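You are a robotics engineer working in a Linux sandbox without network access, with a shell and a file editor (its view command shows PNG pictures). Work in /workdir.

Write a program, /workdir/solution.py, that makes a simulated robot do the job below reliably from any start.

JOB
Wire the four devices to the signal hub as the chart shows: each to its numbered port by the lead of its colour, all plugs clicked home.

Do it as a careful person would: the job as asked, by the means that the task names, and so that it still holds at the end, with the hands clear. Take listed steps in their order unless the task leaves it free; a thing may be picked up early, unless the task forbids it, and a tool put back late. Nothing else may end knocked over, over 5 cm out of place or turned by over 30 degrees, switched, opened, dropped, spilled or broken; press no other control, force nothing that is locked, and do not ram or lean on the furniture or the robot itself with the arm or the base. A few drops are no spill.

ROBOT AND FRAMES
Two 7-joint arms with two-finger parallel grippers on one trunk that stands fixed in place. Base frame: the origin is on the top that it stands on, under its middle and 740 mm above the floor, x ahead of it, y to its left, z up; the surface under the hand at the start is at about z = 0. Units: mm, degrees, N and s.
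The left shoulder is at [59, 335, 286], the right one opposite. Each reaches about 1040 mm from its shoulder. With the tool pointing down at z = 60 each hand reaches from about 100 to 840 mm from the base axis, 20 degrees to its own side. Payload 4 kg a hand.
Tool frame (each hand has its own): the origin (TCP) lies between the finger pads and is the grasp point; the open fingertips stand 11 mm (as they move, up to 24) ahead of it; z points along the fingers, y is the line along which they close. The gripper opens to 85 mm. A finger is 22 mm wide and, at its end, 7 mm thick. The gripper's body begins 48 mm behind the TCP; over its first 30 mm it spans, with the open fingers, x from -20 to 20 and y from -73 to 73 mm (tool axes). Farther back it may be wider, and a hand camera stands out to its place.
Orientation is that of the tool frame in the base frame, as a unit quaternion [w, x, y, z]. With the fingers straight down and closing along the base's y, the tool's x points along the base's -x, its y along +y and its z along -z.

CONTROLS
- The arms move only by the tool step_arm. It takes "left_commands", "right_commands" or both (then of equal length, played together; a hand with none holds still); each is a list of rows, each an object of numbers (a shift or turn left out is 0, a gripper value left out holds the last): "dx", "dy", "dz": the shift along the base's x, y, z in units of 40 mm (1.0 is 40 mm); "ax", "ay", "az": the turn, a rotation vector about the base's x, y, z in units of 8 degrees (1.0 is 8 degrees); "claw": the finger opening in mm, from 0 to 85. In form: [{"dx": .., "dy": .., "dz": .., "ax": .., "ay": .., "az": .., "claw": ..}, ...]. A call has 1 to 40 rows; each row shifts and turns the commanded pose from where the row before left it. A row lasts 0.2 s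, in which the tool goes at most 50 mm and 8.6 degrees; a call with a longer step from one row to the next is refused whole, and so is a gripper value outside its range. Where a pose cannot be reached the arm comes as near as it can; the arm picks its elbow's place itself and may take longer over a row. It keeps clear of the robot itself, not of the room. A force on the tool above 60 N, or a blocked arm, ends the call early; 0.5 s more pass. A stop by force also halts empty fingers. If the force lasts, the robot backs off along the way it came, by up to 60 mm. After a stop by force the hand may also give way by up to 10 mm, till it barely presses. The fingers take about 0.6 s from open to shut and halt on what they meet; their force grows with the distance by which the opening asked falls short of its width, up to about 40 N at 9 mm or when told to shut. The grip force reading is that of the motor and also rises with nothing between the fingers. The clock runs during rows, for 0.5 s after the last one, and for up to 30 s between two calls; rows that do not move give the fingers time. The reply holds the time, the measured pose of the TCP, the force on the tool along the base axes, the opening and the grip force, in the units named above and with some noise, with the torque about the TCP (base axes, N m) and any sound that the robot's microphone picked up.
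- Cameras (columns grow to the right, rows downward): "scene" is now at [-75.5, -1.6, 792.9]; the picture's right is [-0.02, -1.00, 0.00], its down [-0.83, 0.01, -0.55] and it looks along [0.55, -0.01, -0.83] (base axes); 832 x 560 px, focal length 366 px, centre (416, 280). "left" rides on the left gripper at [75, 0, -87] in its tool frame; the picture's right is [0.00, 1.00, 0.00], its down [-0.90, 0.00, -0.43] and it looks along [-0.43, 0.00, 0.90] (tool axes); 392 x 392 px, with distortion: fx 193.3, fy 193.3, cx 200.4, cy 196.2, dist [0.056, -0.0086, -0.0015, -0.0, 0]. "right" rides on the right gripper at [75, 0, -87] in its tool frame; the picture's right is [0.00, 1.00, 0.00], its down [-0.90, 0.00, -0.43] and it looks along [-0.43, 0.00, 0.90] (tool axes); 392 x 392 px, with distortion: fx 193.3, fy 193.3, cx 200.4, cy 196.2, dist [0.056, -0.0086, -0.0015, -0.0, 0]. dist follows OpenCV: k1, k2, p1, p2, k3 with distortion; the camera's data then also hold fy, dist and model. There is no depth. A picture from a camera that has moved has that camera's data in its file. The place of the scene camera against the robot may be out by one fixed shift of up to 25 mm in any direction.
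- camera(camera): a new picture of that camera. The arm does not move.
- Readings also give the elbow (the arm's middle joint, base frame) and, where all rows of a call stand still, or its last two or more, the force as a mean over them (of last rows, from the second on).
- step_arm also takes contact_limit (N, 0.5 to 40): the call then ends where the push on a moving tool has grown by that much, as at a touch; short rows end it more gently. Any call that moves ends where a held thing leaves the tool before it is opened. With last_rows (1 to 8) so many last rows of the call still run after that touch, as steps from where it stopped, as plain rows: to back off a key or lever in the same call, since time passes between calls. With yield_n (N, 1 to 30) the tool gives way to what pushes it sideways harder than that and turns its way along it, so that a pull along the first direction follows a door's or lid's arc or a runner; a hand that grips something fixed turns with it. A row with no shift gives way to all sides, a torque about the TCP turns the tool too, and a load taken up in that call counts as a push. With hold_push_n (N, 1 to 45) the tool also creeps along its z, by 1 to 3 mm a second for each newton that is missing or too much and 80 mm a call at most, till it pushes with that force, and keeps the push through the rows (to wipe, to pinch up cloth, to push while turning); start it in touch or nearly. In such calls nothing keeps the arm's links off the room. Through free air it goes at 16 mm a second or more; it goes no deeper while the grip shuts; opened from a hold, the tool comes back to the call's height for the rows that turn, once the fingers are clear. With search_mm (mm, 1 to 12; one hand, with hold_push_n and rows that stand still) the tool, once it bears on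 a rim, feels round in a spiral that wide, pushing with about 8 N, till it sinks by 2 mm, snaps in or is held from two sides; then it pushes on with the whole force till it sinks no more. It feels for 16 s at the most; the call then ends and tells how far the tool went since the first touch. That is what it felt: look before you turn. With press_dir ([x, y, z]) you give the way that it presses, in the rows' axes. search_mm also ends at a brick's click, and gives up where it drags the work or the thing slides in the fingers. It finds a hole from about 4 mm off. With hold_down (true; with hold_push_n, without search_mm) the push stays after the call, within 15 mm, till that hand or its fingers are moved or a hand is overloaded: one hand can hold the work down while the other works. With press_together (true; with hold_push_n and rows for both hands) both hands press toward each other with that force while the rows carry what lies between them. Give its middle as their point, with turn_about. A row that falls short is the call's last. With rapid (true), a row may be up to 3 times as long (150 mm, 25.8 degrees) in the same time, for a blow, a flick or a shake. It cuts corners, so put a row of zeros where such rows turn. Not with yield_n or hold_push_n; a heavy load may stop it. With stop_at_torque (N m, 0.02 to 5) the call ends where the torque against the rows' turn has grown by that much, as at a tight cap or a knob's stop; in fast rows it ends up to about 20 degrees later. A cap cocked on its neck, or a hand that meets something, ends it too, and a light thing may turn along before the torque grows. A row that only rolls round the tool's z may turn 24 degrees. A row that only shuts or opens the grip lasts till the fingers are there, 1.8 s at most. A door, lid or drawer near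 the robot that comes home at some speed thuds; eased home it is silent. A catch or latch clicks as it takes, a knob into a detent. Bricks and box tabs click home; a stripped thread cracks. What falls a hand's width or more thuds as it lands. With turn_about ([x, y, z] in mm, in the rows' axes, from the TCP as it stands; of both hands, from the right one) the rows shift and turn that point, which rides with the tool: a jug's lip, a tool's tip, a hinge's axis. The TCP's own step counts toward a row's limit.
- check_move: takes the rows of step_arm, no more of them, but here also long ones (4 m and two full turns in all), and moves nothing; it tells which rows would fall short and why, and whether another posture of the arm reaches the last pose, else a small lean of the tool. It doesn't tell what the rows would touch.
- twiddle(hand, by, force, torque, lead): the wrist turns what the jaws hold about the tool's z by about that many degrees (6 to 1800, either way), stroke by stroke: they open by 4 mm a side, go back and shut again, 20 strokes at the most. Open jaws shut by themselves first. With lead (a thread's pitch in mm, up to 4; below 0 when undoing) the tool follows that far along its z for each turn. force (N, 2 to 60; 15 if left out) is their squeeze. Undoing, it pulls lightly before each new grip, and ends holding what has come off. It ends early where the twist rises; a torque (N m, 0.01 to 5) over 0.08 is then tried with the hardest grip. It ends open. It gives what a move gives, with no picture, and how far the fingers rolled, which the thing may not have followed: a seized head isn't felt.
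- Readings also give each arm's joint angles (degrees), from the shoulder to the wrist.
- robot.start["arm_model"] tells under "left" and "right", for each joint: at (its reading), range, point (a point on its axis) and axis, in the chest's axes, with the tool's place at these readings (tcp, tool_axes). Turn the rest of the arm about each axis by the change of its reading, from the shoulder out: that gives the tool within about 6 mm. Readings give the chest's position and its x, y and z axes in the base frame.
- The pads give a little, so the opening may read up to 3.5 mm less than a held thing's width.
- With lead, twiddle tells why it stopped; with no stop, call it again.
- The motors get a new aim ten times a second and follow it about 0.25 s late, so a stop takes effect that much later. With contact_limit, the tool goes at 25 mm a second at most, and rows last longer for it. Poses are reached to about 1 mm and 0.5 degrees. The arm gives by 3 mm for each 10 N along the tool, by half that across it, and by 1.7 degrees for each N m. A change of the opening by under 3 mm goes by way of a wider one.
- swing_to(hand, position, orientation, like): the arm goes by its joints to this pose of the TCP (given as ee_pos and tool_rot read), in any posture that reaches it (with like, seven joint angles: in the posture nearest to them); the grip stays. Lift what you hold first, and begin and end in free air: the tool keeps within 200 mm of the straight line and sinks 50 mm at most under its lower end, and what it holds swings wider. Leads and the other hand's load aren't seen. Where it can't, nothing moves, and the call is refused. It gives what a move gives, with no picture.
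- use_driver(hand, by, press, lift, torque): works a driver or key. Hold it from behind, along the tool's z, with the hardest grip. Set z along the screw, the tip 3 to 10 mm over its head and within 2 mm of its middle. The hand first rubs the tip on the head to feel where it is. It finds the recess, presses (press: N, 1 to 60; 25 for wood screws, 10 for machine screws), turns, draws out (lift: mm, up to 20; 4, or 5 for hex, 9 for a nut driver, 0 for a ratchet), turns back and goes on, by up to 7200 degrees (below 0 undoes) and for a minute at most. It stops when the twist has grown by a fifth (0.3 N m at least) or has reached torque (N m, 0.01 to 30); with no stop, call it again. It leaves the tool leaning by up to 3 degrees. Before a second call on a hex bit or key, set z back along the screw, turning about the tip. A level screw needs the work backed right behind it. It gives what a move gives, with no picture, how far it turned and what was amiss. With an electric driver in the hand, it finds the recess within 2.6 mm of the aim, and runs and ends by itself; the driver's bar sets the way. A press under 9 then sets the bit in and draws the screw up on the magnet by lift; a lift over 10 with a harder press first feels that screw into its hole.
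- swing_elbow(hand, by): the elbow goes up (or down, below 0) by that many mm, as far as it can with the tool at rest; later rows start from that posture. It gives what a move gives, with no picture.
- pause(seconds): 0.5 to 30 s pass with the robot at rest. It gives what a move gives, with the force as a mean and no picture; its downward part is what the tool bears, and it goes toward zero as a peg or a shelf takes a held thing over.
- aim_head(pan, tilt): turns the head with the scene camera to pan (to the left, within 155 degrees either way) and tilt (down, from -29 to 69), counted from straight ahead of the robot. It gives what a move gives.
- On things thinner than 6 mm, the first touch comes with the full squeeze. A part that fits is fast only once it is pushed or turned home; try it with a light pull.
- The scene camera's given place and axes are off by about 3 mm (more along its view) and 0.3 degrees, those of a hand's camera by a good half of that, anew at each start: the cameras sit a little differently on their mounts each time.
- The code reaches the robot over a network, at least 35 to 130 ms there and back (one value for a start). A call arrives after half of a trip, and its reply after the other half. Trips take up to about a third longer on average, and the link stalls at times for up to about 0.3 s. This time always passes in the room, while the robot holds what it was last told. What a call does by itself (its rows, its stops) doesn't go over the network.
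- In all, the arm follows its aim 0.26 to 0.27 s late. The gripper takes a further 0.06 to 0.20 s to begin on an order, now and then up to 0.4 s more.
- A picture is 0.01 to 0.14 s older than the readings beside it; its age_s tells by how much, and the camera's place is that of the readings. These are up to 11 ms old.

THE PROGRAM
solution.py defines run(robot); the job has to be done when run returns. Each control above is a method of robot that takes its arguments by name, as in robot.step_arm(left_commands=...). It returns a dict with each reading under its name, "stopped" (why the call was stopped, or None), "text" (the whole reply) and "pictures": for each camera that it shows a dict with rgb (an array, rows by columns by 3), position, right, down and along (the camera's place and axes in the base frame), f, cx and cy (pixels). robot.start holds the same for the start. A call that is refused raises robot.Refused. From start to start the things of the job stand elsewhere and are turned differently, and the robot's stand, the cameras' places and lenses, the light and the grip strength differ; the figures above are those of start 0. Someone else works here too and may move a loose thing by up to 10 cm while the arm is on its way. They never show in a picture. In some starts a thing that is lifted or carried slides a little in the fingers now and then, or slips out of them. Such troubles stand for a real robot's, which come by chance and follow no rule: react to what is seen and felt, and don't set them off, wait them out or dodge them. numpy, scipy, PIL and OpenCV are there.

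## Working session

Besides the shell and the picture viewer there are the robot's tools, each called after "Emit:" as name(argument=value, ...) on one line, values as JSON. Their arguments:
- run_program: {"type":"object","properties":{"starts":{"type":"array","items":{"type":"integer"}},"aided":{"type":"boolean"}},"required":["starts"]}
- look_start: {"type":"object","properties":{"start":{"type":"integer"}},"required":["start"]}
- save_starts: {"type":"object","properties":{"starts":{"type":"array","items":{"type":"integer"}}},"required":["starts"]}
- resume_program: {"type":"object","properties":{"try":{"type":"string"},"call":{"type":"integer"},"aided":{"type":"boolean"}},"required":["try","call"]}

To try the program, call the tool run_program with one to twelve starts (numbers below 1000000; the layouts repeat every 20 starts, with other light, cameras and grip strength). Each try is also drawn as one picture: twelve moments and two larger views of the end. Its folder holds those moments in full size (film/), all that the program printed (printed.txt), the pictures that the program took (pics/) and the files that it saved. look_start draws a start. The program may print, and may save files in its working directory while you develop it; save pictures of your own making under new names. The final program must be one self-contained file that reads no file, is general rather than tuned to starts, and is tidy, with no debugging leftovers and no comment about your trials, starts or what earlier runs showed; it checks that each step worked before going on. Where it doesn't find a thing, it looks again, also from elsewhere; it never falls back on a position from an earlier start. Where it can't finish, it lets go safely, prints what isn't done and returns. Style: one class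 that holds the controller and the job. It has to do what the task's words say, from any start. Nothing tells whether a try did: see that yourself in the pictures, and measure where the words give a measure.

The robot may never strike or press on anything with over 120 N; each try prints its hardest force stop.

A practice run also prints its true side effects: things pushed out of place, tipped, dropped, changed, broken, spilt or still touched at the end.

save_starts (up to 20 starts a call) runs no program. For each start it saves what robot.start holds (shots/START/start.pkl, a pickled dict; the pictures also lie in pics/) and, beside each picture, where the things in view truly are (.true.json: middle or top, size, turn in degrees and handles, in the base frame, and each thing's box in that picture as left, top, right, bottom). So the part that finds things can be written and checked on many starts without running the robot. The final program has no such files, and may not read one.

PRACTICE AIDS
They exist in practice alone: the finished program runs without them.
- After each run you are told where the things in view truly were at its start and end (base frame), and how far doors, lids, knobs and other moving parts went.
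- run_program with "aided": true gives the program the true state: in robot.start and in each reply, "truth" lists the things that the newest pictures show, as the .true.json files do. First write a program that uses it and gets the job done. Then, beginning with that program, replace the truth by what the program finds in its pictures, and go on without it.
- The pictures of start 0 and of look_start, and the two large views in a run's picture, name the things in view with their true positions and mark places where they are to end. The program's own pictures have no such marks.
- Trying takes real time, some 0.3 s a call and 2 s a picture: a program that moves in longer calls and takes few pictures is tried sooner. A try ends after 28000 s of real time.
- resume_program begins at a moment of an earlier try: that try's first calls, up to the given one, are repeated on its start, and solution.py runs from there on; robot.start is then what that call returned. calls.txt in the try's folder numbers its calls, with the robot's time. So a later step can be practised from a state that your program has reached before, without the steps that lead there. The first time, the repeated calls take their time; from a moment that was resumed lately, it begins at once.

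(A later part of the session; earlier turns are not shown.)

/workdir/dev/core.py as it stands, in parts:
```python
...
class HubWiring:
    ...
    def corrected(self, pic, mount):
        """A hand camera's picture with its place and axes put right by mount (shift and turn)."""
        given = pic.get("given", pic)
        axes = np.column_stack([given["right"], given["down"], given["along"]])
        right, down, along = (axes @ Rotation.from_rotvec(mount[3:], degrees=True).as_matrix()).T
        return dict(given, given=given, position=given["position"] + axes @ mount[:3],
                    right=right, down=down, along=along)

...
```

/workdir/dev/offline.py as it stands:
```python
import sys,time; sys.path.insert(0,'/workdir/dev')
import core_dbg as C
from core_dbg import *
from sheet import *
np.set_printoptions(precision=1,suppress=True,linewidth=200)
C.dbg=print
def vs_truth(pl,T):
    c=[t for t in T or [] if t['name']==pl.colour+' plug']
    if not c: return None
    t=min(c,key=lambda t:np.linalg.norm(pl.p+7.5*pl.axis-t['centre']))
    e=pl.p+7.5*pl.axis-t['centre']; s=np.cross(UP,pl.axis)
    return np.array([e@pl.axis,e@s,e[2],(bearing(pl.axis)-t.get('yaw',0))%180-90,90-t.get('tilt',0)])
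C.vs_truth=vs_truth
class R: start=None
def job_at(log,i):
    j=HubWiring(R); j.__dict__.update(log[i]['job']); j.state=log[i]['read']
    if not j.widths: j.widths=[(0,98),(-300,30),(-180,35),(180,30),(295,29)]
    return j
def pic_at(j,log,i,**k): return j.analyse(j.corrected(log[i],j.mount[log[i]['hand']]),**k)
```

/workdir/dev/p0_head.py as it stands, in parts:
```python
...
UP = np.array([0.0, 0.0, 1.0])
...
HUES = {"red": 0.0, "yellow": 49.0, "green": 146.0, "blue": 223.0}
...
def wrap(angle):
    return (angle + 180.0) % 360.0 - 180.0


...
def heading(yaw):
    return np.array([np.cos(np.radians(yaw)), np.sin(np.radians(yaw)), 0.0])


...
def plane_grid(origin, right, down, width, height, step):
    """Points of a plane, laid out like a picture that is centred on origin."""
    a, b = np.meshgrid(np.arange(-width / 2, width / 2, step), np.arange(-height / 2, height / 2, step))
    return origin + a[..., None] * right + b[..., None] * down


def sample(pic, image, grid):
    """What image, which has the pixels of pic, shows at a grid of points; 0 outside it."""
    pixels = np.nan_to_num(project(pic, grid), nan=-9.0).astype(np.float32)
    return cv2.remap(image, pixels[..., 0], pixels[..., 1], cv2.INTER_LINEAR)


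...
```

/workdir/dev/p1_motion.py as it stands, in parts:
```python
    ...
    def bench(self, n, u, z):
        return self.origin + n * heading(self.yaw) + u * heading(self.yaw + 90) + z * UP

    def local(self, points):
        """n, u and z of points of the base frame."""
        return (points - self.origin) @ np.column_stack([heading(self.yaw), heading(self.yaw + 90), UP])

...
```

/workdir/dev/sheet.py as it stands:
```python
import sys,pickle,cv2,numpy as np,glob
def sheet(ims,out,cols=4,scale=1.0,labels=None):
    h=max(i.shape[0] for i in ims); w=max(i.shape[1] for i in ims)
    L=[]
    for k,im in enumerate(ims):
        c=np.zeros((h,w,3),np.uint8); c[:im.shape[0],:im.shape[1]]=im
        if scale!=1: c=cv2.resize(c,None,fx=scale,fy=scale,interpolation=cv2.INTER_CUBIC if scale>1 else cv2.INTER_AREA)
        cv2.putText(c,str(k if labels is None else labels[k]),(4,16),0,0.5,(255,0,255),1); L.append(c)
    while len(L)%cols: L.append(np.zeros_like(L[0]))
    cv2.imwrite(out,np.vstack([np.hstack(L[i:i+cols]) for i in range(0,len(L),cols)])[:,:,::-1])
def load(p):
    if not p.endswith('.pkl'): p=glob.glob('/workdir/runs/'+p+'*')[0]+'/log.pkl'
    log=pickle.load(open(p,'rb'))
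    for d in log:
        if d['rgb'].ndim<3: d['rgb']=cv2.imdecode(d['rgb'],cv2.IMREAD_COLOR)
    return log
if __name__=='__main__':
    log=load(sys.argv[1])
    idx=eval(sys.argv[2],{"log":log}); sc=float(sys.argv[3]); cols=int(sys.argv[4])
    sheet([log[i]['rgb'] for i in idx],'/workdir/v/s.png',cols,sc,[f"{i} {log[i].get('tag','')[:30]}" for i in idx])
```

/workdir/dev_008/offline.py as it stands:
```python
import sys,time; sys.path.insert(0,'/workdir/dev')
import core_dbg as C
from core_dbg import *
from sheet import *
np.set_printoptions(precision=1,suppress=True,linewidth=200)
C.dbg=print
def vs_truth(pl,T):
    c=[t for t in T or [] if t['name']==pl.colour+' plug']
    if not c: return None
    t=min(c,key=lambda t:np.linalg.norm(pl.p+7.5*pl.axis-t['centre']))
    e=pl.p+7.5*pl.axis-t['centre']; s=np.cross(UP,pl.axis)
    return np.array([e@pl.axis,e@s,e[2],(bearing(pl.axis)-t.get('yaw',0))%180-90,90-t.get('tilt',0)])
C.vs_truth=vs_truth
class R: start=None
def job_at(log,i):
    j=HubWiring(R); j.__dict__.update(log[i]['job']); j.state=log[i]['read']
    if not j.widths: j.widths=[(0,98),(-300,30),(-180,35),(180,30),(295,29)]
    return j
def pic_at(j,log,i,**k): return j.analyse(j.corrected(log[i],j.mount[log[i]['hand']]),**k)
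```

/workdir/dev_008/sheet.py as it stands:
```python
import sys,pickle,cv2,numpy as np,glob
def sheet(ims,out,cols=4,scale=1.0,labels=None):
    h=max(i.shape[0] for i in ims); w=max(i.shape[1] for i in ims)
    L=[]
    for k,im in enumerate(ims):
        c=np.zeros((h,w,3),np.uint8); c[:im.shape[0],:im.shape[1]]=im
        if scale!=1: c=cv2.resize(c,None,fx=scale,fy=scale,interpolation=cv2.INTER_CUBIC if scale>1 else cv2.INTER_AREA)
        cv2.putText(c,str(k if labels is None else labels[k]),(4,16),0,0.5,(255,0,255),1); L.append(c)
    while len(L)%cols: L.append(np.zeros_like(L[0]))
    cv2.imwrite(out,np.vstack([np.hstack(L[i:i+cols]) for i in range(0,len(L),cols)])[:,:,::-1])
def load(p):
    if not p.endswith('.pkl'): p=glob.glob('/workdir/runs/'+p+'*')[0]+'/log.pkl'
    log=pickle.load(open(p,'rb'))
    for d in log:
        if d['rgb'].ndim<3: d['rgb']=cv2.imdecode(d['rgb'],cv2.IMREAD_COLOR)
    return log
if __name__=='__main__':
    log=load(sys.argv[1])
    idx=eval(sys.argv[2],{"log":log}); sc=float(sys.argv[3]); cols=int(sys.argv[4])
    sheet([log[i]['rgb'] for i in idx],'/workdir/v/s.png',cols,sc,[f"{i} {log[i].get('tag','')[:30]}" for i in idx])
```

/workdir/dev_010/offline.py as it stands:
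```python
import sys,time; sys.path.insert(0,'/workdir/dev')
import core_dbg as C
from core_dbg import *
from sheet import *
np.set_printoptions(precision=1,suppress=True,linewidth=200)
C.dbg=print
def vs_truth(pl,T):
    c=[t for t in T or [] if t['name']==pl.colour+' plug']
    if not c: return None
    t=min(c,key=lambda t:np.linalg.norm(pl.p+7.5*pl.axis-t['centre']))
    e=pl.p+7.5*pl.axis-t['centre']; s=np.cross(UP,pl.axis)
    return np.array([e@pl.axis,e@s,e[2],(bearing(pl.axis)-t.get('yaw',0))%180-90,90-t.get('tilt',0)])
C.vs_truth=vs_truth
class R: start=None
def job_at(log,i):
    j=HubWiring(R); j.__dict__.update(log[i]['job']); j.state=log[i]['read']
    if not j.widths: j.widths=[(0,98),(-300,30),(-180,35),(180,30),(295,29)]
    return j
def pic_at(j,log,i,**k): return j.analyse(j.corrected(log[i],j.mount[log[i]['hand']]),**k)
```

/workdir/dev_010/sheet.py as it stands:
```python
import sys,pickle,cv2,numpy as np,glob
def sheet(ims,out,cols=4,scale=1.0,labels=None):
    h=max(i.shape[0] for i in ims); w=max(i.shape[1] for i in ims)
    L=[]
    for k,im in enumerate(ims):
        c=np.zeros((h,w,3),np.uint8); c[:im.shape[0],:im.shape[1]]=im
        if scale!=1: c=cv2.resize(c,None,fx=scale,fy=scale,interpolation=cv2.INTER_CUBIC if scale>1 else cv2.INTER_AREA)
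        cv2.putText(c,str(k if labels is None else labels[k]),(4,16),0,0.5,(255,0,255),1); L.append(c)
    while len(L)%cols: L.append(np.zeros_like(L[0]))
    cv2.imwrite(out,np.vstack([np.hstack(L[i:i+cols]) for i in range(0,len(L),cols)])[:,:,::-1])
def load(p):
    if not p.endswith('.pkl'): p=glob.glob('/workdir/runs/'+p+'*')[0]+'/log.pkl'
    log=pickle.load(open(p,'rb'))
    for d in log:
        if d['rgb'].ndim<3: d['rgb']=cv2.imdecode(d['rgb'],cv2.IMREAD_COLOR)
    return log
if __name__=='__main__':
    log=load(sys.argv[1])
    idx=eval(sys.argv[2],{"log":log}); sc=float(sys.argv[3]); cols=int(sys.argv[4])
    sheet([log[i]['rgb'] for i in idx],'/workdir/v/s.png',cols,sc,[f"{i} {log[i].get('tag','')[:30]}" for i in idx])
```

Emit:
run_program(starts=[1100,2303,3404,4507,5608,6709,7811,8912,9013,10115,11217,12319], aided=true)

```text
start 1100: the program ran to its end; ended at 423 s after 218 calls; force stops 0; side effects: none; picture: runs/012_start1100/film.png
truly, at the start (base frame, mm): yellow lead middle [624.0, -31.0, 3.0]; yellow plug middle [496.0, -15.0, 8.0], turned -107.0 degrees; yellow plug middle [508.0, 25.0, 8.0], turned -107.0 degrees; green lead middle [672.0, -103.0, 3.0]; green plug middle [543.0, -103.0, 8.0], turned 81.0 degrees; green plug middle [549.0, -62.0, 8.0], turned 81.0 degrees; blue lead middle [393.0, 236.0, 3.0]; blue plug middle [464.0, 128.0, 8.0], turned 43.0 degrees; blue plug middle [495.0, 157.0, 8.0], turned 42.0 degrees; red lead middle [334.0, 130.0, 3.0]; red plug middle [391.0, 14.0, 8.0], turned -144.0 degrees; red plug middle [425.0, 38.0, 8.0], turned 35.0 degrees; wiring chart middle [257.0, -221.0, 133.0], turned 128.0 degrees
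truly, at the end (base frame, mm): yellow lead middle [610.0, -61.0, 24.0]; yellow plug middle [562.0, -188.0, 45.0], turned -38.0 degrees; yellow plug middle [482.0, -108.0, 46.0], turned 151.0 degrees; green lead middle [595.0, -97.0, 25.0]; green plug middle [647.0, -273.0, 45.0], turned -50.0 degrees; green plug middle [419.0, -44.0, 46.0], turned 146.0 degrees; blue lead middle [460.0, 78.0, 25.0]; blue plug middle [307.0, 67.0, 45.0], turned -45.0 degrees; blue plug middle [451.0, -76.0, 46.0], turned 127.0 degrees; red lead middle [383.0, 149.0, 24.0]; red plug middle [226.0, 148.0, 45.0], turned -46.0 degrees; red plug middle [387.0, -12.0, 46.0], turned 124.0 degrees
All four devices are wired as the chart shows.
8 seated 0 misses {'blue': 1} {} {}

start 2303: the program ran to its end; ended at 443 s after 214 calls; force stops 0; side effects: none; picture: runs/012_start2303/film.png
truly, at the start (base frame, mm): yellow lead middle [379.0, -297.0, 3.0]; yellow plug middle [415.0, -173.0, 8.0], turned -25.0 degrees; yellow plug middle [453.0, -191.0, 8.0], turned -25.0 degrees; green lead middle [390.0, -49.0, 3.0]; green plug middle [508.0, 5.0, 8.0], turned -78.0 degrees; green plug middle [517.0, -36.0, 8.0], turned -78.0 degrees; blue lead middle [722.0, 58.0, 3.0]; blue plug middle [598.0, 22.0, 8.0], turned -65.0 degrees; blue plug middle [616.0, -16.0, 8.0], turned 116.0 degrees; red lead middle [703.0, 202.0, 3.0]; red plug middle [578.0, 170.0, 8.0], turned 114.0 degrees; red plug middle [595.0, 131.0, 8.0], turned -67.0 degrees; wiring chart middle [236.0, 170.0, 133.0], turned 36.0 degrees
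truly, at the end (base frame, mm): yellow lead middle [432.0, -118.0, 26.0]; yellow plug middle [307.0, -67.0, 45.0], turned 44.0 degrees; yellow plug middle [387.0, 13.0, 45.0], turned 44.0 degrees; green lead middle [399.0, -100.0, 25.0]; green plug middle [450.0, 76.0, 45.0], turned 50.0 degrees; blue lead middle [572.0, 34.0, 25.0]; blue plug middle [562.0, 187.0, 46.0], turned -97.0 degrees; blue plug middle [419.0, 44.0, 46.0], turned 29.0 degrees; red lead middle [644.0, 112.0, 24.0]; red plug middle [643.0, 268.0, 46.0], turned 36.0 degrees; red plug middle [483.0, 108.0, 45.0], turned 43.0 degrees
All four devices are wired as the chart shows.
8 seated 0 misses {} {} {}

start 3404: the program ran to its end; ended at 454 s after 211 calls; force stops 0; side effects: none; picture: runs/012_start3404/film.png
truly, at the start (base frame, mm): yellow lead middle [484.0, -13.0, 7.0]; yellow plug middle [382.0, 66.0, 8.0], turned 40.0 degrees; yellow plug middle [414.0, 93.0, 8.0], turned -139.0 degrees; green lead middle [629.0, -20.0, 3.0]; green plug middle [502.0, 6.0, 8.0], turned 69.0 degrees; green plug middle [517.0, 45.0, 8.0], turned 69.0 degrees; blue lead middle [426.0, 247.0, 3.0]; blue plug middle [453.0, 121.0, 8.0], turned -159.0 degrees; blue plug middle [492.0, 136.0, 8.0], turned -159.0 degrees; red lead middle [342.0, 289.0, 3.0]; red plug middle [368.0, 163.0, 8.0], turned -159.0 degrees; red plug middle [407.0, 178.0, 8.0], turned 21.0 degrees; wiring chart middle [274.0, -233.0, 133.0], turned 124.0 degrees
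truly, at the end (base frame, mm): yellow lead middle [534.0, 15.0, 24.0]; yellow plug middle [491.0, -117.0, 45.0], turned -49.0 degrees; yellow plug middle [412.0, -37.0, 45.0], turned 136.0 degrees; green lead middle [510.0, -40.0, 36.0]; green plug middle [348.0, 26.0, 46.0], turned -67.0 degrees; green plug middle [576.0, -201.0, 45.0], turned 138.0 degrees; blue lead middle [390.0, 148.0, 26.0]; blue plug middle [237.0, 138.0, 46.0], turned 91.0 degrees; blue plug middle [380.0, -6.0, 46.0], turned 128.0 degrees; red lead middle [316.0, 217.0, 25.0]; red plug middle [156.0, 219.0, 46.0], turned -31.0 degrees; red plug middle [316.0, 58.0, 46.0], turned 103.0 degrees
All four devices are wired as the chart shows.
8 seated 0 misses {} {} {}

start 4507: the program ran to its end; ended at 655 s after 303 calls; force stops 0; side effects: none; picture: runs/012_start4507/film.png
truly, at the start (base frame, mm): yellow lead middle [533.0, -156.0, 3.0]; yellow plug middle [534.0, -27.0, 8.0], turned 170.0 degrees; yellow plug middle [576.0, -34.0, 8.0], turned 170.0 degrees; green lead middle [439.0, -260.0, 3.0]; green plug middle [430.0, -130.0, 8.0], turned -9.0 degrees; green plug middle [471.0, -137.0, 8.0], turned -9.0 degrees; blue lead middle [524.0, 175.0, 3.0]; blue plug middle [568.0, 53.0, 8.0], turned 29.0 degrees; blue plug middle [605.0, 74.0, 8.0], turned 29.0 degrees; red lead middle [440.0, 107.0, 3.0]; red plug middle [448.0, -23.0, 8.0], turned -164.0 degrees; red plug middle [488.0, -12.0, 8.0], turned 15.0 degrees; wiring chart middle [170.0, 49.0, 133.0], turned 93.0 degrees
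truly, at the end (base frame, mm): yellow lead middle [513.0, -65.0, 28.0]; yellow plug middle [416.0, -179.0, 45.0], turned 95.0 degrees; yellow plug middle [415.0, -67.0, 45.0], turned 91.0 degrees; green lead middle [508.0, -138.0, 30.0]; green plug middle [415.0, -300.0, 45.0], turned -88.0 degrees; green plug middle [415.0, 22.0, 45.0], turned 99.0 degrees; blue lead middle [530.0, 81.0, 23.0]; blue plug middle [415.0, 180.0, 45.0], turned -83.0 degrees; blue plug middle [415.0, -22.0, 45.0], turned 85.0 degrees; red lead middle [526.0, 180.0, 25.0]; red plug middle [414.0, 295.0, 45.0], turned 95.0 degrees; red plug middle [415.0, 68.0, 46.0], turned 80.0 degrees
All four devices are wired as the chart shows.
8 seated 0 misses {'green': 2, 'red': 2} {} {}

start 5608: the program ran to its end; ended at 468 s after 235 calls; force stops 0; side effects: none; picture: runs/012_start5608/film.png
truly, at the start (base frame, mm): yellow lead middle [548.0, -118.0, 3.0]; yellow plug middle [549.0, 13.0, 8.0], turned 166.0 degrees; yellow plug middle [590.0, 3.0, 8.0], turned 166.0 degrees; green lead middle [448.0, -275.0, 3.0]; green plug middle [468.0, -147.0, 8.0], turned -20.0 degrees; green plug middle [508.0, -161.0, 8.0], turned -19.0 degrees; blue lead middle [587.0, 276.0, 3.0]; blue plug middle [573.0, 148.0, 8.0], turned 3.0 degrees; blue plug middle [615.0, 150.0, 8.0], turned 2.0 degrees; red lead middle [486.0, 269.0, 3.0]; red plug middle [434.0, 151.0, 8.0], turned 166.0 degrees; red plug middle [474.0, 140.0, 8.0], turned -15.0 degrees; wiring chart middle [168.0, -17.0, 133.0], turned 89.0 degrees
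truly, at the end (base frame, mm): yellow lead middle [536.0, -121.0, 20.0]; yellow plug middle [415.0, -180.0, 46.0], turned -117.0 degrees; yellow plug middle [415.0, -68.0, 45.0], turned 101.0 degrees; green lead middle [499.0, -137.0, 27.0]; green plug middle [415.0, -300.0, 45.0], turned -90.0 degrees; green plug middle [415.0, 22.0, 45.0], turned 90.0 degrees; blue lead middle [530.0, 80.0, 24.0]; blue plug middle [414.0, 180.0, 45.0], turned -89.0 degrees; blue plug middle [415.0, -22.0, 45.0], turned 91.0 degrees; red lead middle [525.0, 188.0, 24.0]; red plug middle [415.0, 296.0, 45.0], turned 81.0 degrees; red plug middle [415.0, 68.0, 45.0], turned 89.0 degrees
All four devices are wired as the chart shows.
8 seated 0 misses {'green': 1, 'blue': 1} {} {}

start 6709: the program ran to its end; ended at 586 s after 272 calls; force stops 0; side effects: none; picture: runs/012_start6709/film.png
truly, at the start (base frame, mm): yellow lead middle [485.0, -197.0, 3.0]; yellow plug middle [465.0, -69.0, 8.0], turned -180.0 degrees; yellow plug middle [507.0, -69.0, 8.0], turned 180.0 degrees; green lead middle [448.0, -304.0, 4.0]; green plug middle [446.0, -172.0, 8.0], turned -9.0 degrees; green plug middle [496.0, -184.0, 8.0], turned -15.0 degrees; blue lead middle [645.0, 118.0, 0.0]; blue plug middle [568.0, 14.0, 8.0], turned 152.0 degrees; blue plug middle [605.0, -5.0, 8.0], turned 152.0 degrees; red lead middle [533.0, 26.0, 3.0]; red plug middle [548.0, -79.0, 8.0], turned 165.0 degrees; red plug middle [588.0, -90.0, 8.0], turned -15.0 degrees; wiring chart middle [168.0, -20.0, 133.0], turned 89.0 degrees
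truly, at the end (base frame, mm): yellow lead middle [539.0, -226.0, 25.0]; yellow plug middle [415.0, -280.0, 46.0], turned 102.0 degrees; yellow plug middle [415.0, -167.0, 45.0], turned 95.0 degrees; green lead middle [503.0, -238.0, 26.0]; green plug middle [415.0, -400.0, 45.0], turned -93.0 degrees; green plug middle [415.0, -77.0, 46.0], turned 101.0 degrees; blue lead middle [530.0, -19.0, 23.0]; blue plug middle [415.0, 80.0, 45.0], turned 87.0 degrees; blue plug middle [415.0, -122.0, 45.0], turned 90.0 degrees; red lead middle [456.0, 112.0, 31.0]; red plug middle [415.0, 195.0, 46.0], turned 69.0 degrees; red plug middle [415.0, -32.0, 45.0], turned 87.0 degrees
All four devices are wired as the chart shows.
8 seated 0 misses {'red': 1, 'yellow': 1, 'green': 2} {} {}

start 7811: the program ran to its end; ended at 554 s after 284 calls; force stops 0; side effects: none; picture: runs/012_start7811/film.png
truly, at the start (base frame, mm): yellow lead middle [590.0, -298.0, 3.0]; yellow plug middle [540.0, -179.0, 8.0], turned -166.0 degrees; yellow plug middle [580.0, -169.0, 8.0], turned -166.0 degrees; green lead middle [431.0, -280.0, 3.0]; green plug middle [445.0, -149.0, 8.0], turned -27.0 degrees; green plug middle [482.0, -168.0, 8.0], turned -27.0 degrees; blue lead middle [549.0, 145.0, 3.0]; blue plug middle [543.0, 14.0, 8.0], turned 14.0 degrees; blue plug middle [584.0, 25.0, 8.0], turned 14.0 degrees; red lead middle [486.0, 260.0, 3.0]; red plug middle [476.0, 132.0, 8.0], turned -175.0 degrees; red plug middle [518.0, 135.0, 8.0], turned 5.0 degrees; wiring chart middle [169.0, -36.0, 133.0], turned 87.0 degrees
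truly, at the end (base frame, mm): yellow lead middle [539.0, -125.0, 25.0]; yellow plug middle [415.0, -180.0, 46.0], turned -105.0 degrees; yellow plug middle [416.0, -68.0, 46.0], turned 96.0 degrees; green lead middle [503.0, -139.0, 26.0]; green plug middle [415.0, -300.0, 45.0], turned 90.0 degrees; green plug middle [415.0, 22.0, 45.0], turned 101.0 degrees; blue lead middle [529.0, 74.0, 22.0]; blue plug middle [415.0, 180.0, 45.0], turned 89.0 degrees; blue plug middle [415.0, -22.0, 45.0], turned 87.0 degrees; red lead middle [522.0, 181.0, 29.0]; red plug middle [415.0, 295.0, 46.0], turned -65.0 degrees; red plug middle [415.0, 68.0, 46.0], turned -68.0 degrees
All four devices are wired as the chart shows.
8 seated 0 misses {'red': 1, 'green': 1, 'yellow': 2} {} {}

start 8912: the program ran to its end; ended at 68 s after 36 calls; force stops 0; side effects: none; picture: runs/012_start8912/film.png
truly, at the start (base frame, mm): yellow lead middle [635.0, -37.0, 3.0]; yellow plug middle [535.0, 46.0, 8.0], turned -139.0 degrees; yellow plug middle [567.0, 73.0, 8.0], turned -139.0 degrees; green lead middle [554.0, -88.0, 3.0]; green plug middle [441.0, -25.0, 8.0], turned 52.0 degrees; green plug middle [467.0, 8.0, 8.0], turned 52.0 degrees; blue lead middle [348.0, 305.0, 3.0]; blue plug middle [399.0, 185.0, 8.0], turned 36.0 degrees; blue plug middle [436.0, 212.0, 8.0], turned -145.0 degrees; red lead middle [373.0, 196.0, 4.0]; red plug middle [452.0, 83.0, 8.0], turned 42.0 degrees; red plug middle [479.0, 134.0, 8.0], turned 44.0 degrees; wiring chart middle [286.0, -237.0, 133.0], turned 140.0 degrees
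truly, at the end (base frame, mm): yellow lead middle [635.0, -37.0, 3.0]; yellow plug middle [535.0, 46.0, 8.0], turned -139.0 degrees; yellow plug middle [567.0, 73.0, 8.0], turned -139.0 degrees; green lead middle [554.0, -88.0, 3.0]; green plug middle [441.0, -25.0, 8.0], turned 52.0 degrees; green plug middle [467.0, 8.0, 8.0], turned 52.0 degrees; blue lead middle [348.0, 305.0, 3.0]; blue plug middle [399.0, 185.0, 8.0], turned 36.0 degrees; blue plug middle [436.0, 212.0, 8.0], turned -145.0 degrees; red lead middle [373.0, 196.0, 4.0]; red plug middle [452.0, 83.0, 8.0], turned 42.0 degrees; red plug middle [479.0, 134.0, 8.0], turned 44.0 degrees
Not done: the chart could not be read. Leads not yet wired: red, yellow, green, blue.
0 seated 0 misses {} {} {}

start 9013: the program ran to its end; ended at 472 s after 233 calls; force stops 0; side effects: none; picture: runs/012_start9013/film.png
truly, at the start (base frame, mm): yellow lead middle [598.0, -9.0, 3.0]; yellow plug middle [497.0, 71.0, 8.0], turned -138.0 degrees; yellow plug middle [528.0, 99.0, 8.0], turned -138.0 degrees; green lead middle [465.0, -48.0, 3.0]; green plug middle [388.0, 58.0, 8.0], turned 23.0 degrees; green plug middle [427.0, 74.0, 8.0], turned 23.0 degrees; blue lead middle [258.0, 253.0, 5.0]; blue plug middle [379.0, 198.0, 8.0], turned 72.0 degrees; blue plug middle [382.0, 242.0, 8.0], turned 72.0 degrees; red lead middle [222.0, 234.0, 4.0]; red plug middle [300.0, 132.0, 8.0], turned 47.0 degrees; red plug middle [329.0, 159.0, 8.0], turned 54.0 degrees; wiring chart middle [254.0, -205.0, 133.0], turned 127.0 degrees
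truly, at the end (base frame, mm): yellow lead middle [539.0, 10.0, 24.0]; yellow plug middle [491.0, -117.0, 45.0], turned -59.0 degrees; yellow plug middle [412.0, -37.0, 45.0], turned 134.0 degrees; green lead middle [523.0, -24.0, 25.0]; green plug middle [576.0, -201.0, 46.0], turned -50.0 degrees; green plug middle [348.0, 26.0, 45.0], turned -47.0 degrees; blue lead middle [344.0, 155.0, 37.0]; blue plug middle [237.0, 138.0, 46.0], turned 113.0 degrees; blue plug middle [380.0, -6.0, 45.0], turned -39.0 degrees; red lead middle [289.0, 191.0, 47.0]; red plug middle [156.0, 219.0, 46.0], turned -41.0 degrees; red plug middle [316.0, 58.0, 45.0], turned 137.0 degrees
All four devices are wired as the chart shows.
8 seated 0 misses {'blue': 1, 'red': 1} {} {}

start 10115: the program ran to its end; ended at 450 s after 230 calls; force stops 0; side effects: none; picture: runs/012_start10115/film.png
truly, at the start (base frame, mm): yellow lead middle [638.0, -274.0, 1.0]; yellow plug middle [571.0, -164.0, 8.0], turned 23.0 degrees; yellow plug middle [610.0, -147.0, 8.0], turned 23.0 degrees; green lead middle [494.0, -247.0, 3.0]; green plug middle [467.0, -120.0, 8.0], turned 3.0 degrees; green plug middle [509.0, -118.0, 8.0], turned 3.0 degrees; blue lead middle [600.0, 170.0, 3.0]; blue plug middle [581.0, 42.0, 8.0], turned 1.0 degrees; blue plug middle [623.0, 43.0, 8.0], turned 0.0 degrees; red lead middle [529.0, 145.0, 3.0]; red plug middle [490.0, 23.0, 8.0], turned 172.0 degrees; red plug middle [531.0, 16.0, 8.0], turned -9.0 degrees; wiring chart middle [173.0, 39.0, 133.0], turned 85.0 degrees
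truly, at the end (base frame, mm): yellow lead middle [539.0, -227.0, 25.0]; yellow plug middle [415.0, -280.0, 46.0], turned 97.0 degrees; yellow plug middle [415.0, -168.0, 46.0], turned 95.0 degrees; green lead middle [503.0, -239.0, 25.0]; green plug middle [415.0, -400.0, 46.0], turned -100.0 degrees; green plug middle [415.0, -78.0, 46.0], turned 103.0 degrees; blue lead middle [530.0, -19.0, 24.0]; blue plug middle [415.0, 80.0, 45.0], turned 87.0 degrees; blue plug middle [415.0, -122.0, 46.0], turned 84.0 degrees; red lead middle [525.0, 83.0, 20.0]; red plug middle [415.0, -32.0, 44.0], turned 112.0 degrees
All four devices are wired as the chart shows.
8 seated 0 misses {'blue': 1} {} {}

start 11217: the program ran to its end; ended at 512 s after 259 calls; force stops 0; side effects: none; picture: runs/012_start11217/film.png
truly, at the start (base frame, mm): yellow lead middle [552.0, -178.0, 4.0]; yellow plug middle [572.0, -50.0, 8.0], turned -15.0 degrees; yellow plug middle [613.0, -63.0, 8.0], turned -16.0 degrees; green lead middle [529.0, -192.0, 6.0]; green plug middle [471.0, -65.0, 8.0], turned 18.0 degrees; green plug middle [522.0, -73.0, 8.0], turned 43.0 degrees; blue lead middle [523.0, 145.0, 3.0]; blue plug middle [514.0, 16.0, 8.0], turned 29.0 degrees; blue plug middle [551.0, 36.0, 8.0], turned 29.0 degrees; red lead middle [490.0, 333.0, 3.0]; red plug middle [464.0, 207.0, 8.0], turned 178.0 degrees; red plug middle [506.0, 205.0, 8.0], turned -2.0 degrees; wiring chart middle [193.0, -14.0, 133.0], turned 81.0 degrees
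truly, at the end (base frame, mm): yellow lead middle [510.0, -122.0, 36.0]; yellow plug middle [415.0, -130.0, 45.0], turned 90.0 degrees; yellow plug middle [415.0, -18.0, 45.0], turned 90.0 degrees; green lead middle [502.0, -85.0, 27.0]; green plug middle [416.0, -249.0, 45.0], turned 84.0 degrees; green plug middle [415.0, 72.0, 45.0], turned 84.0 degrees; blue lead middle [526.0, 116.0, 22.0]; blue plug middle [415.0, 230.0, 45.0], turned 87.0 degrees; blue plug middle [415.0, 28.0, 45.0], turned -88.0 degrees; red lead middle [524.0, 228.0, 26.0]; red plug middle [415.0, 345.0, 45.0], turned -84.0 degrees; red plug middle [415.0, 118.0, 45.0], turned 86.0 degrees
All four devices are wired as the chart shows.
8 seated 0 misses {'blue': 1, 'red': 1, 'yellow': 1} {} {}

start 12319: the program ran to its end; ended at 457 s after 212 calls; force stops 0; side effects: none; picture: runs/012_start12319/film.png
truly, at the start (base frame, mm): yellow lead middle [559.0, -30.0, 3.0]; yellow plug middle [505.0, 88.0, 8.0], turned -166.0 degrees; yellow plug middle [546.0, 98.0, 8.0], turned -166.0 degrees; green lead middle [548.0, -153.0, 3.0]; green plug middle [478.0, -45.0, 8.0], turned 25.0 degrees; green plug middle [515.0, -28.0, 8.0], turned 18.0 degrees; blue lead middle [638.0, 297.0, 1.0]; blue plug middle [559.0, 195.0, 8.0], turned 151.0 degrees; blue plug middle [596.0, 175.0, 8.0], turned 151.0 degrees; red lead middle [502.0, 337.0, 3.0]; red plug middle [449.0, 220.0, 8.0], turned 165.0 degrees; red plug middle [489.0, 209.0, 8.0], turned -15.0 degrees; wiring chart middle [163.0, -19.0, 133.0], turned 91.0 degrees
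truly, at the end (base frame, mm): yellow lead middle [539.0, -25.0, 25.0]; yellow plug middle [415.0, -80.0, 46.0], turned -107.0 degrees; yellow plug middle [415.0, 32.0, 46.0], turned 96.0 degrees; green lead middle [503.0, -39.0, 25.0]; green plug middle [415.0, -200.0, 46.0], turned -107.0 degrees; green plug middle [415.0, 122.0, 45.0], turned 115.0 degrees; blue lead middle [530.0, 181.0, 24.0]; blue plug middle [414.0, 280.0, 45.0], turned 88.0 degrees; blue plug middle [415.0, 78.0, 46.0], turned 84.0 degrees; red lead middle [526.0, 281.0, 23.0]; red plug middle [414.0, 395.0, 45.0], turned -87.0 degrees; red plug middle [414.0, 168.0, 45.0], turned 95.0 degrees
All four devices are wired as the chart shows.
8 seated 0 misses {} {} {}
```

```bash
cd /workdir/dev && cut -c1-200 ../runs/012_start8912/dbg.txt | tail -42; python3 sheet.py 012_start8912 "list(range(1,len(log)))" 0.95 4
```

```text
  [pic 3] #12 survey 
  #13 t31 step_ l go/survey p[41, 127, 139] q[-1, 32, -39, 113, 2, 55, -54] F[-0.1, -0.3, 0.3] g85.3  
  [pic 4] #14 survey 
  #15 t33 step_ l go/survey p[45, 236, 119] q[-26, 25, -40, 137, -12, 39, -48] F[-0.2, 0.1, 0.0] g85.3  
  [pic 5] #16 survey 
  #17 t35 step_ l park/go/survey p[46, 238, 367] q[-32, -24, -40, 107, -16, 92, -50] F[0.7, -0.6, 0.6] g85.3  
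  #18 t38 swing l park/go/survey p[398, 373, 400] q[-36, 9, -1, 80, 0, 91, 0] F[-0.6, 1.0, 0.2] g85.3  
  #19 t44 step_ r go/survey p[59, -1, 134] q[37, 62, -30, 49, 20, 104, -15] F[-0.1, 0.5, 1.1] g85.3  
  [pic 6] #20 survey 
  #21 t46 step_ r go/survey p[53, -97, 153] q[22, 61, -26, 48, 9, 105, -27] F[0.4, -0.1, 1.0] g85.3  
  [pic 7] #22 survey 
  #23 t48 step_ r go/survey p[42, -129, 140] q[24, 52, -34, 69, 34, 89, 13] F[0.0, 0.2, 0.2] g85.3  
  [pic 8] #24 survey 
  #25 t50 step_ r go/survey p[45, -235, 119] q[18, 63, -26, 47, 28, 102, 7] F[0.6, -0.1, -0.2] g85.3  
  [pic 9] #26 survey 
  #27 t56 step_ r go/read_chart p[-119, -1, 351] q[18, 22, -46, 81, 10, 102, -18] F[-0.5, -0.9, -0.3] g85.3  
  [pic 10] #28 read_chart 
[[40. 49. 46. 52.]
 [46. 55. 49. 69.]
 [45. 52. 41. 52.]
 [38. 51. 42. 43.]]
[[81. 61. 69. 99.]
 [99. 75. 79. 79.]
 [80. 82. 99. 78.]
 [75. 99. 80. 77.]]
  #29 t58 step_ r go/read_chart p[-97, 61, 384] q[28, 26, -47, 70, 10, 109, -28] F[-0.2, 0.3, -0.7] g85.3  
  [pic 11] #30 read_chart 
  #31 t60 step_ r go/read_chart p[-97, -59, 385] q[13, 25, -45, 71, 13, 110, -11] F[-1.1, 0.5, -0.5] g85.3  
  [pic 12] #32 read_chart 
  #33 t62 step_ r go/read_chart p[-101, 21, 312] q[26, 34, -45, 76, 12, 107, -25] F[0.4, -0.5, 0.5] g85.3  
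  [pic 13] #34 read_chart 
[[34. 48. 38. 46.]
 [37. 43. 26. 46.]
 [39. 54. 39. 45.]
 [39. 51. 26. 42.]]
[[82. 61. 68. 98.]
 [98. 75. 79. 77.]
 [79. 79. 99. 75.]
 [73. 99. 80. 76.]]
  #35 t64 step_ r park/clear_hands p[-98, 19, 370] q[10, 8, -49, 89, 6, 86, -14] F[-0.1, 0.2, -0.4] g85.3  
  #36 t68 swing r park/clear_hands p[-376, -400, 400] q[-37, 9, -2, 79, 0, 92, 0] F[-0.7, -0.1, -0.1] g85.3  
real 130 cpu 5
```

View /workdir/v/s.png

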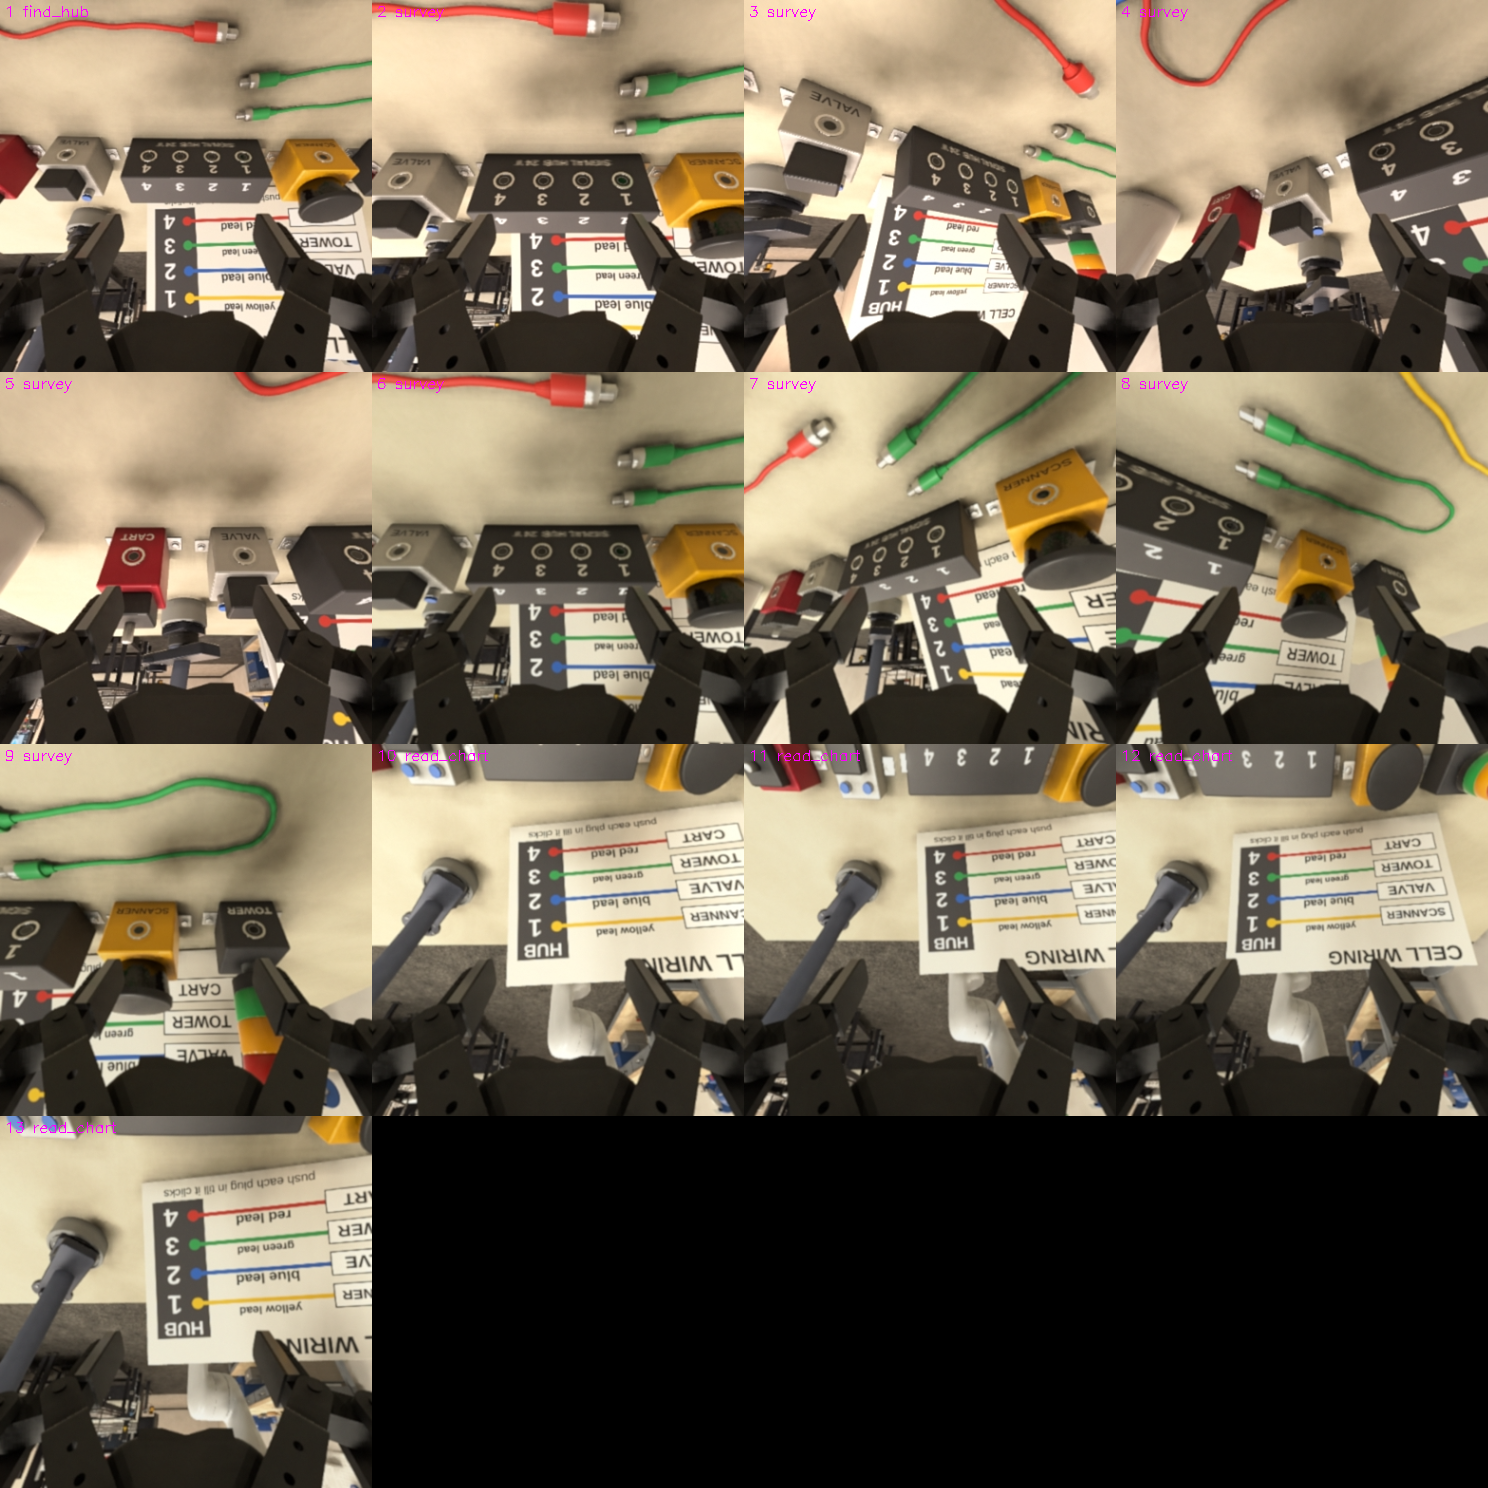

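```bash
cd /workdir/dev && cat > /tmp/e11.py <<'EOF'
import sys; sys.path.insert(0,'/workdir/dev')
from offline import *
log=load('012_start8912'); ims=[]
for i in (10,11,12,13):
    j=job_at(log,i); pic=j.corrected(log[i],j.mount[log[i]['hand']])
    slope = np.cos(np.radians(30)) * UP - np.sin(np.radians(30)) * heading(j.yaw)
    grid = plane_grid(j.bench(-200, 20, 120), heading(j.yaw + 90), -slope, 640, 300, 1.0)
    rgb = sample(pic, pic["rgb"].astype(np.float32), grid) + 1.0
    paper = np.percentile(rgb[60:240, 200:440].reshape(-1, 3), 70, axis=0).astype(np.float32)
    hue, saturation, value = cv2.split(cv2.cvtColor(rgb / paper, cv2.COLOR_RGB2HSV))
    out=np.zeros(rgb.shape,np.uint8)
    for (colour, own),c in zip(HUES.items(),((255,0,0),(255,255,0),(0,255,0),(0,0,255))):
        mask = (abs(wrap(hue - own)) < 25) & (saturation > 0.3) & (value > 0.25); out[mask]=c
    ims+= [np.clip(rgb,0,255).astype(np.uint8),out]; print(i,paper)
sheet(ims,'/workdir/v/s.png',4,0.58,['']*8)
import glob,json,os,re
for d in sorted(glob.glob('/workdir/runs/01[12]_*')):
    log=load(os.path.basename(d)); k=[i for i,p in enumerate(log) if p['tag'].startswith('read_chart')]
    j=job_at(log,k[0]); t=[t for i in k for t in log[i]['truth'] or [] if 'chart' in t['name']]
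    print(os.path.basename(d),len(k),t and (np.round(j.local(np.array(t[0]['centre']))),round((t[0]['yaw']-j.yaw)%180-90)))
EOF
python3 /tmp/e11.py
```

```text
10 [241.7 227.6 192. ]
11 [226.4 213.5 180.5]
12 [227.7 215.9 191. ]
13 [229.1 216.8 189. ]
011_start1 1 (array([-221.,   57.,  133.]), -6)
011_start10 1 (array([-199.,   -0.,  133.]), -3)
011_start14 1 (array([-235.,   53.,  133.]), 8)
011_start16 1 (array([-212.,   18.,  133.]), 5)
011_start18 1 (array([-221.,   57.,  133.]), -6)
011_start6 1 (array([-227.,   24.,  133.]), 2)
012_start10115 1 (array([-228.,  139.,  133.]), -5)
012_start1100 1 (array([-225.,   12.,  133.]), -7)
012_start11217 1 (array([-208.,  -64.,  133.]), -9)
012_start12319 1 (array([-238., -119.,  133.]), 1)
012_start2303 1 (array([-204.,  -63.,  133.]), -9)
012_start3404 1 (array([-222., -108.,  133.]), -11)
012_start4507 1 (array([-231.,   49.,  133.]), 3)
012_start5608 1 (array([-233.,  -17.,  133.]), -1)
012_start6709 1 (array([-233.,   80.,  133.]), -1)
012_start7811 1 (array([-232.,  -36.,  133.]), -3)
012_start8912 4 (array([-216., -120.,  133.]), 5)
012_start9013 1 (array([-216.,  -75.,  133.]), -8)
```

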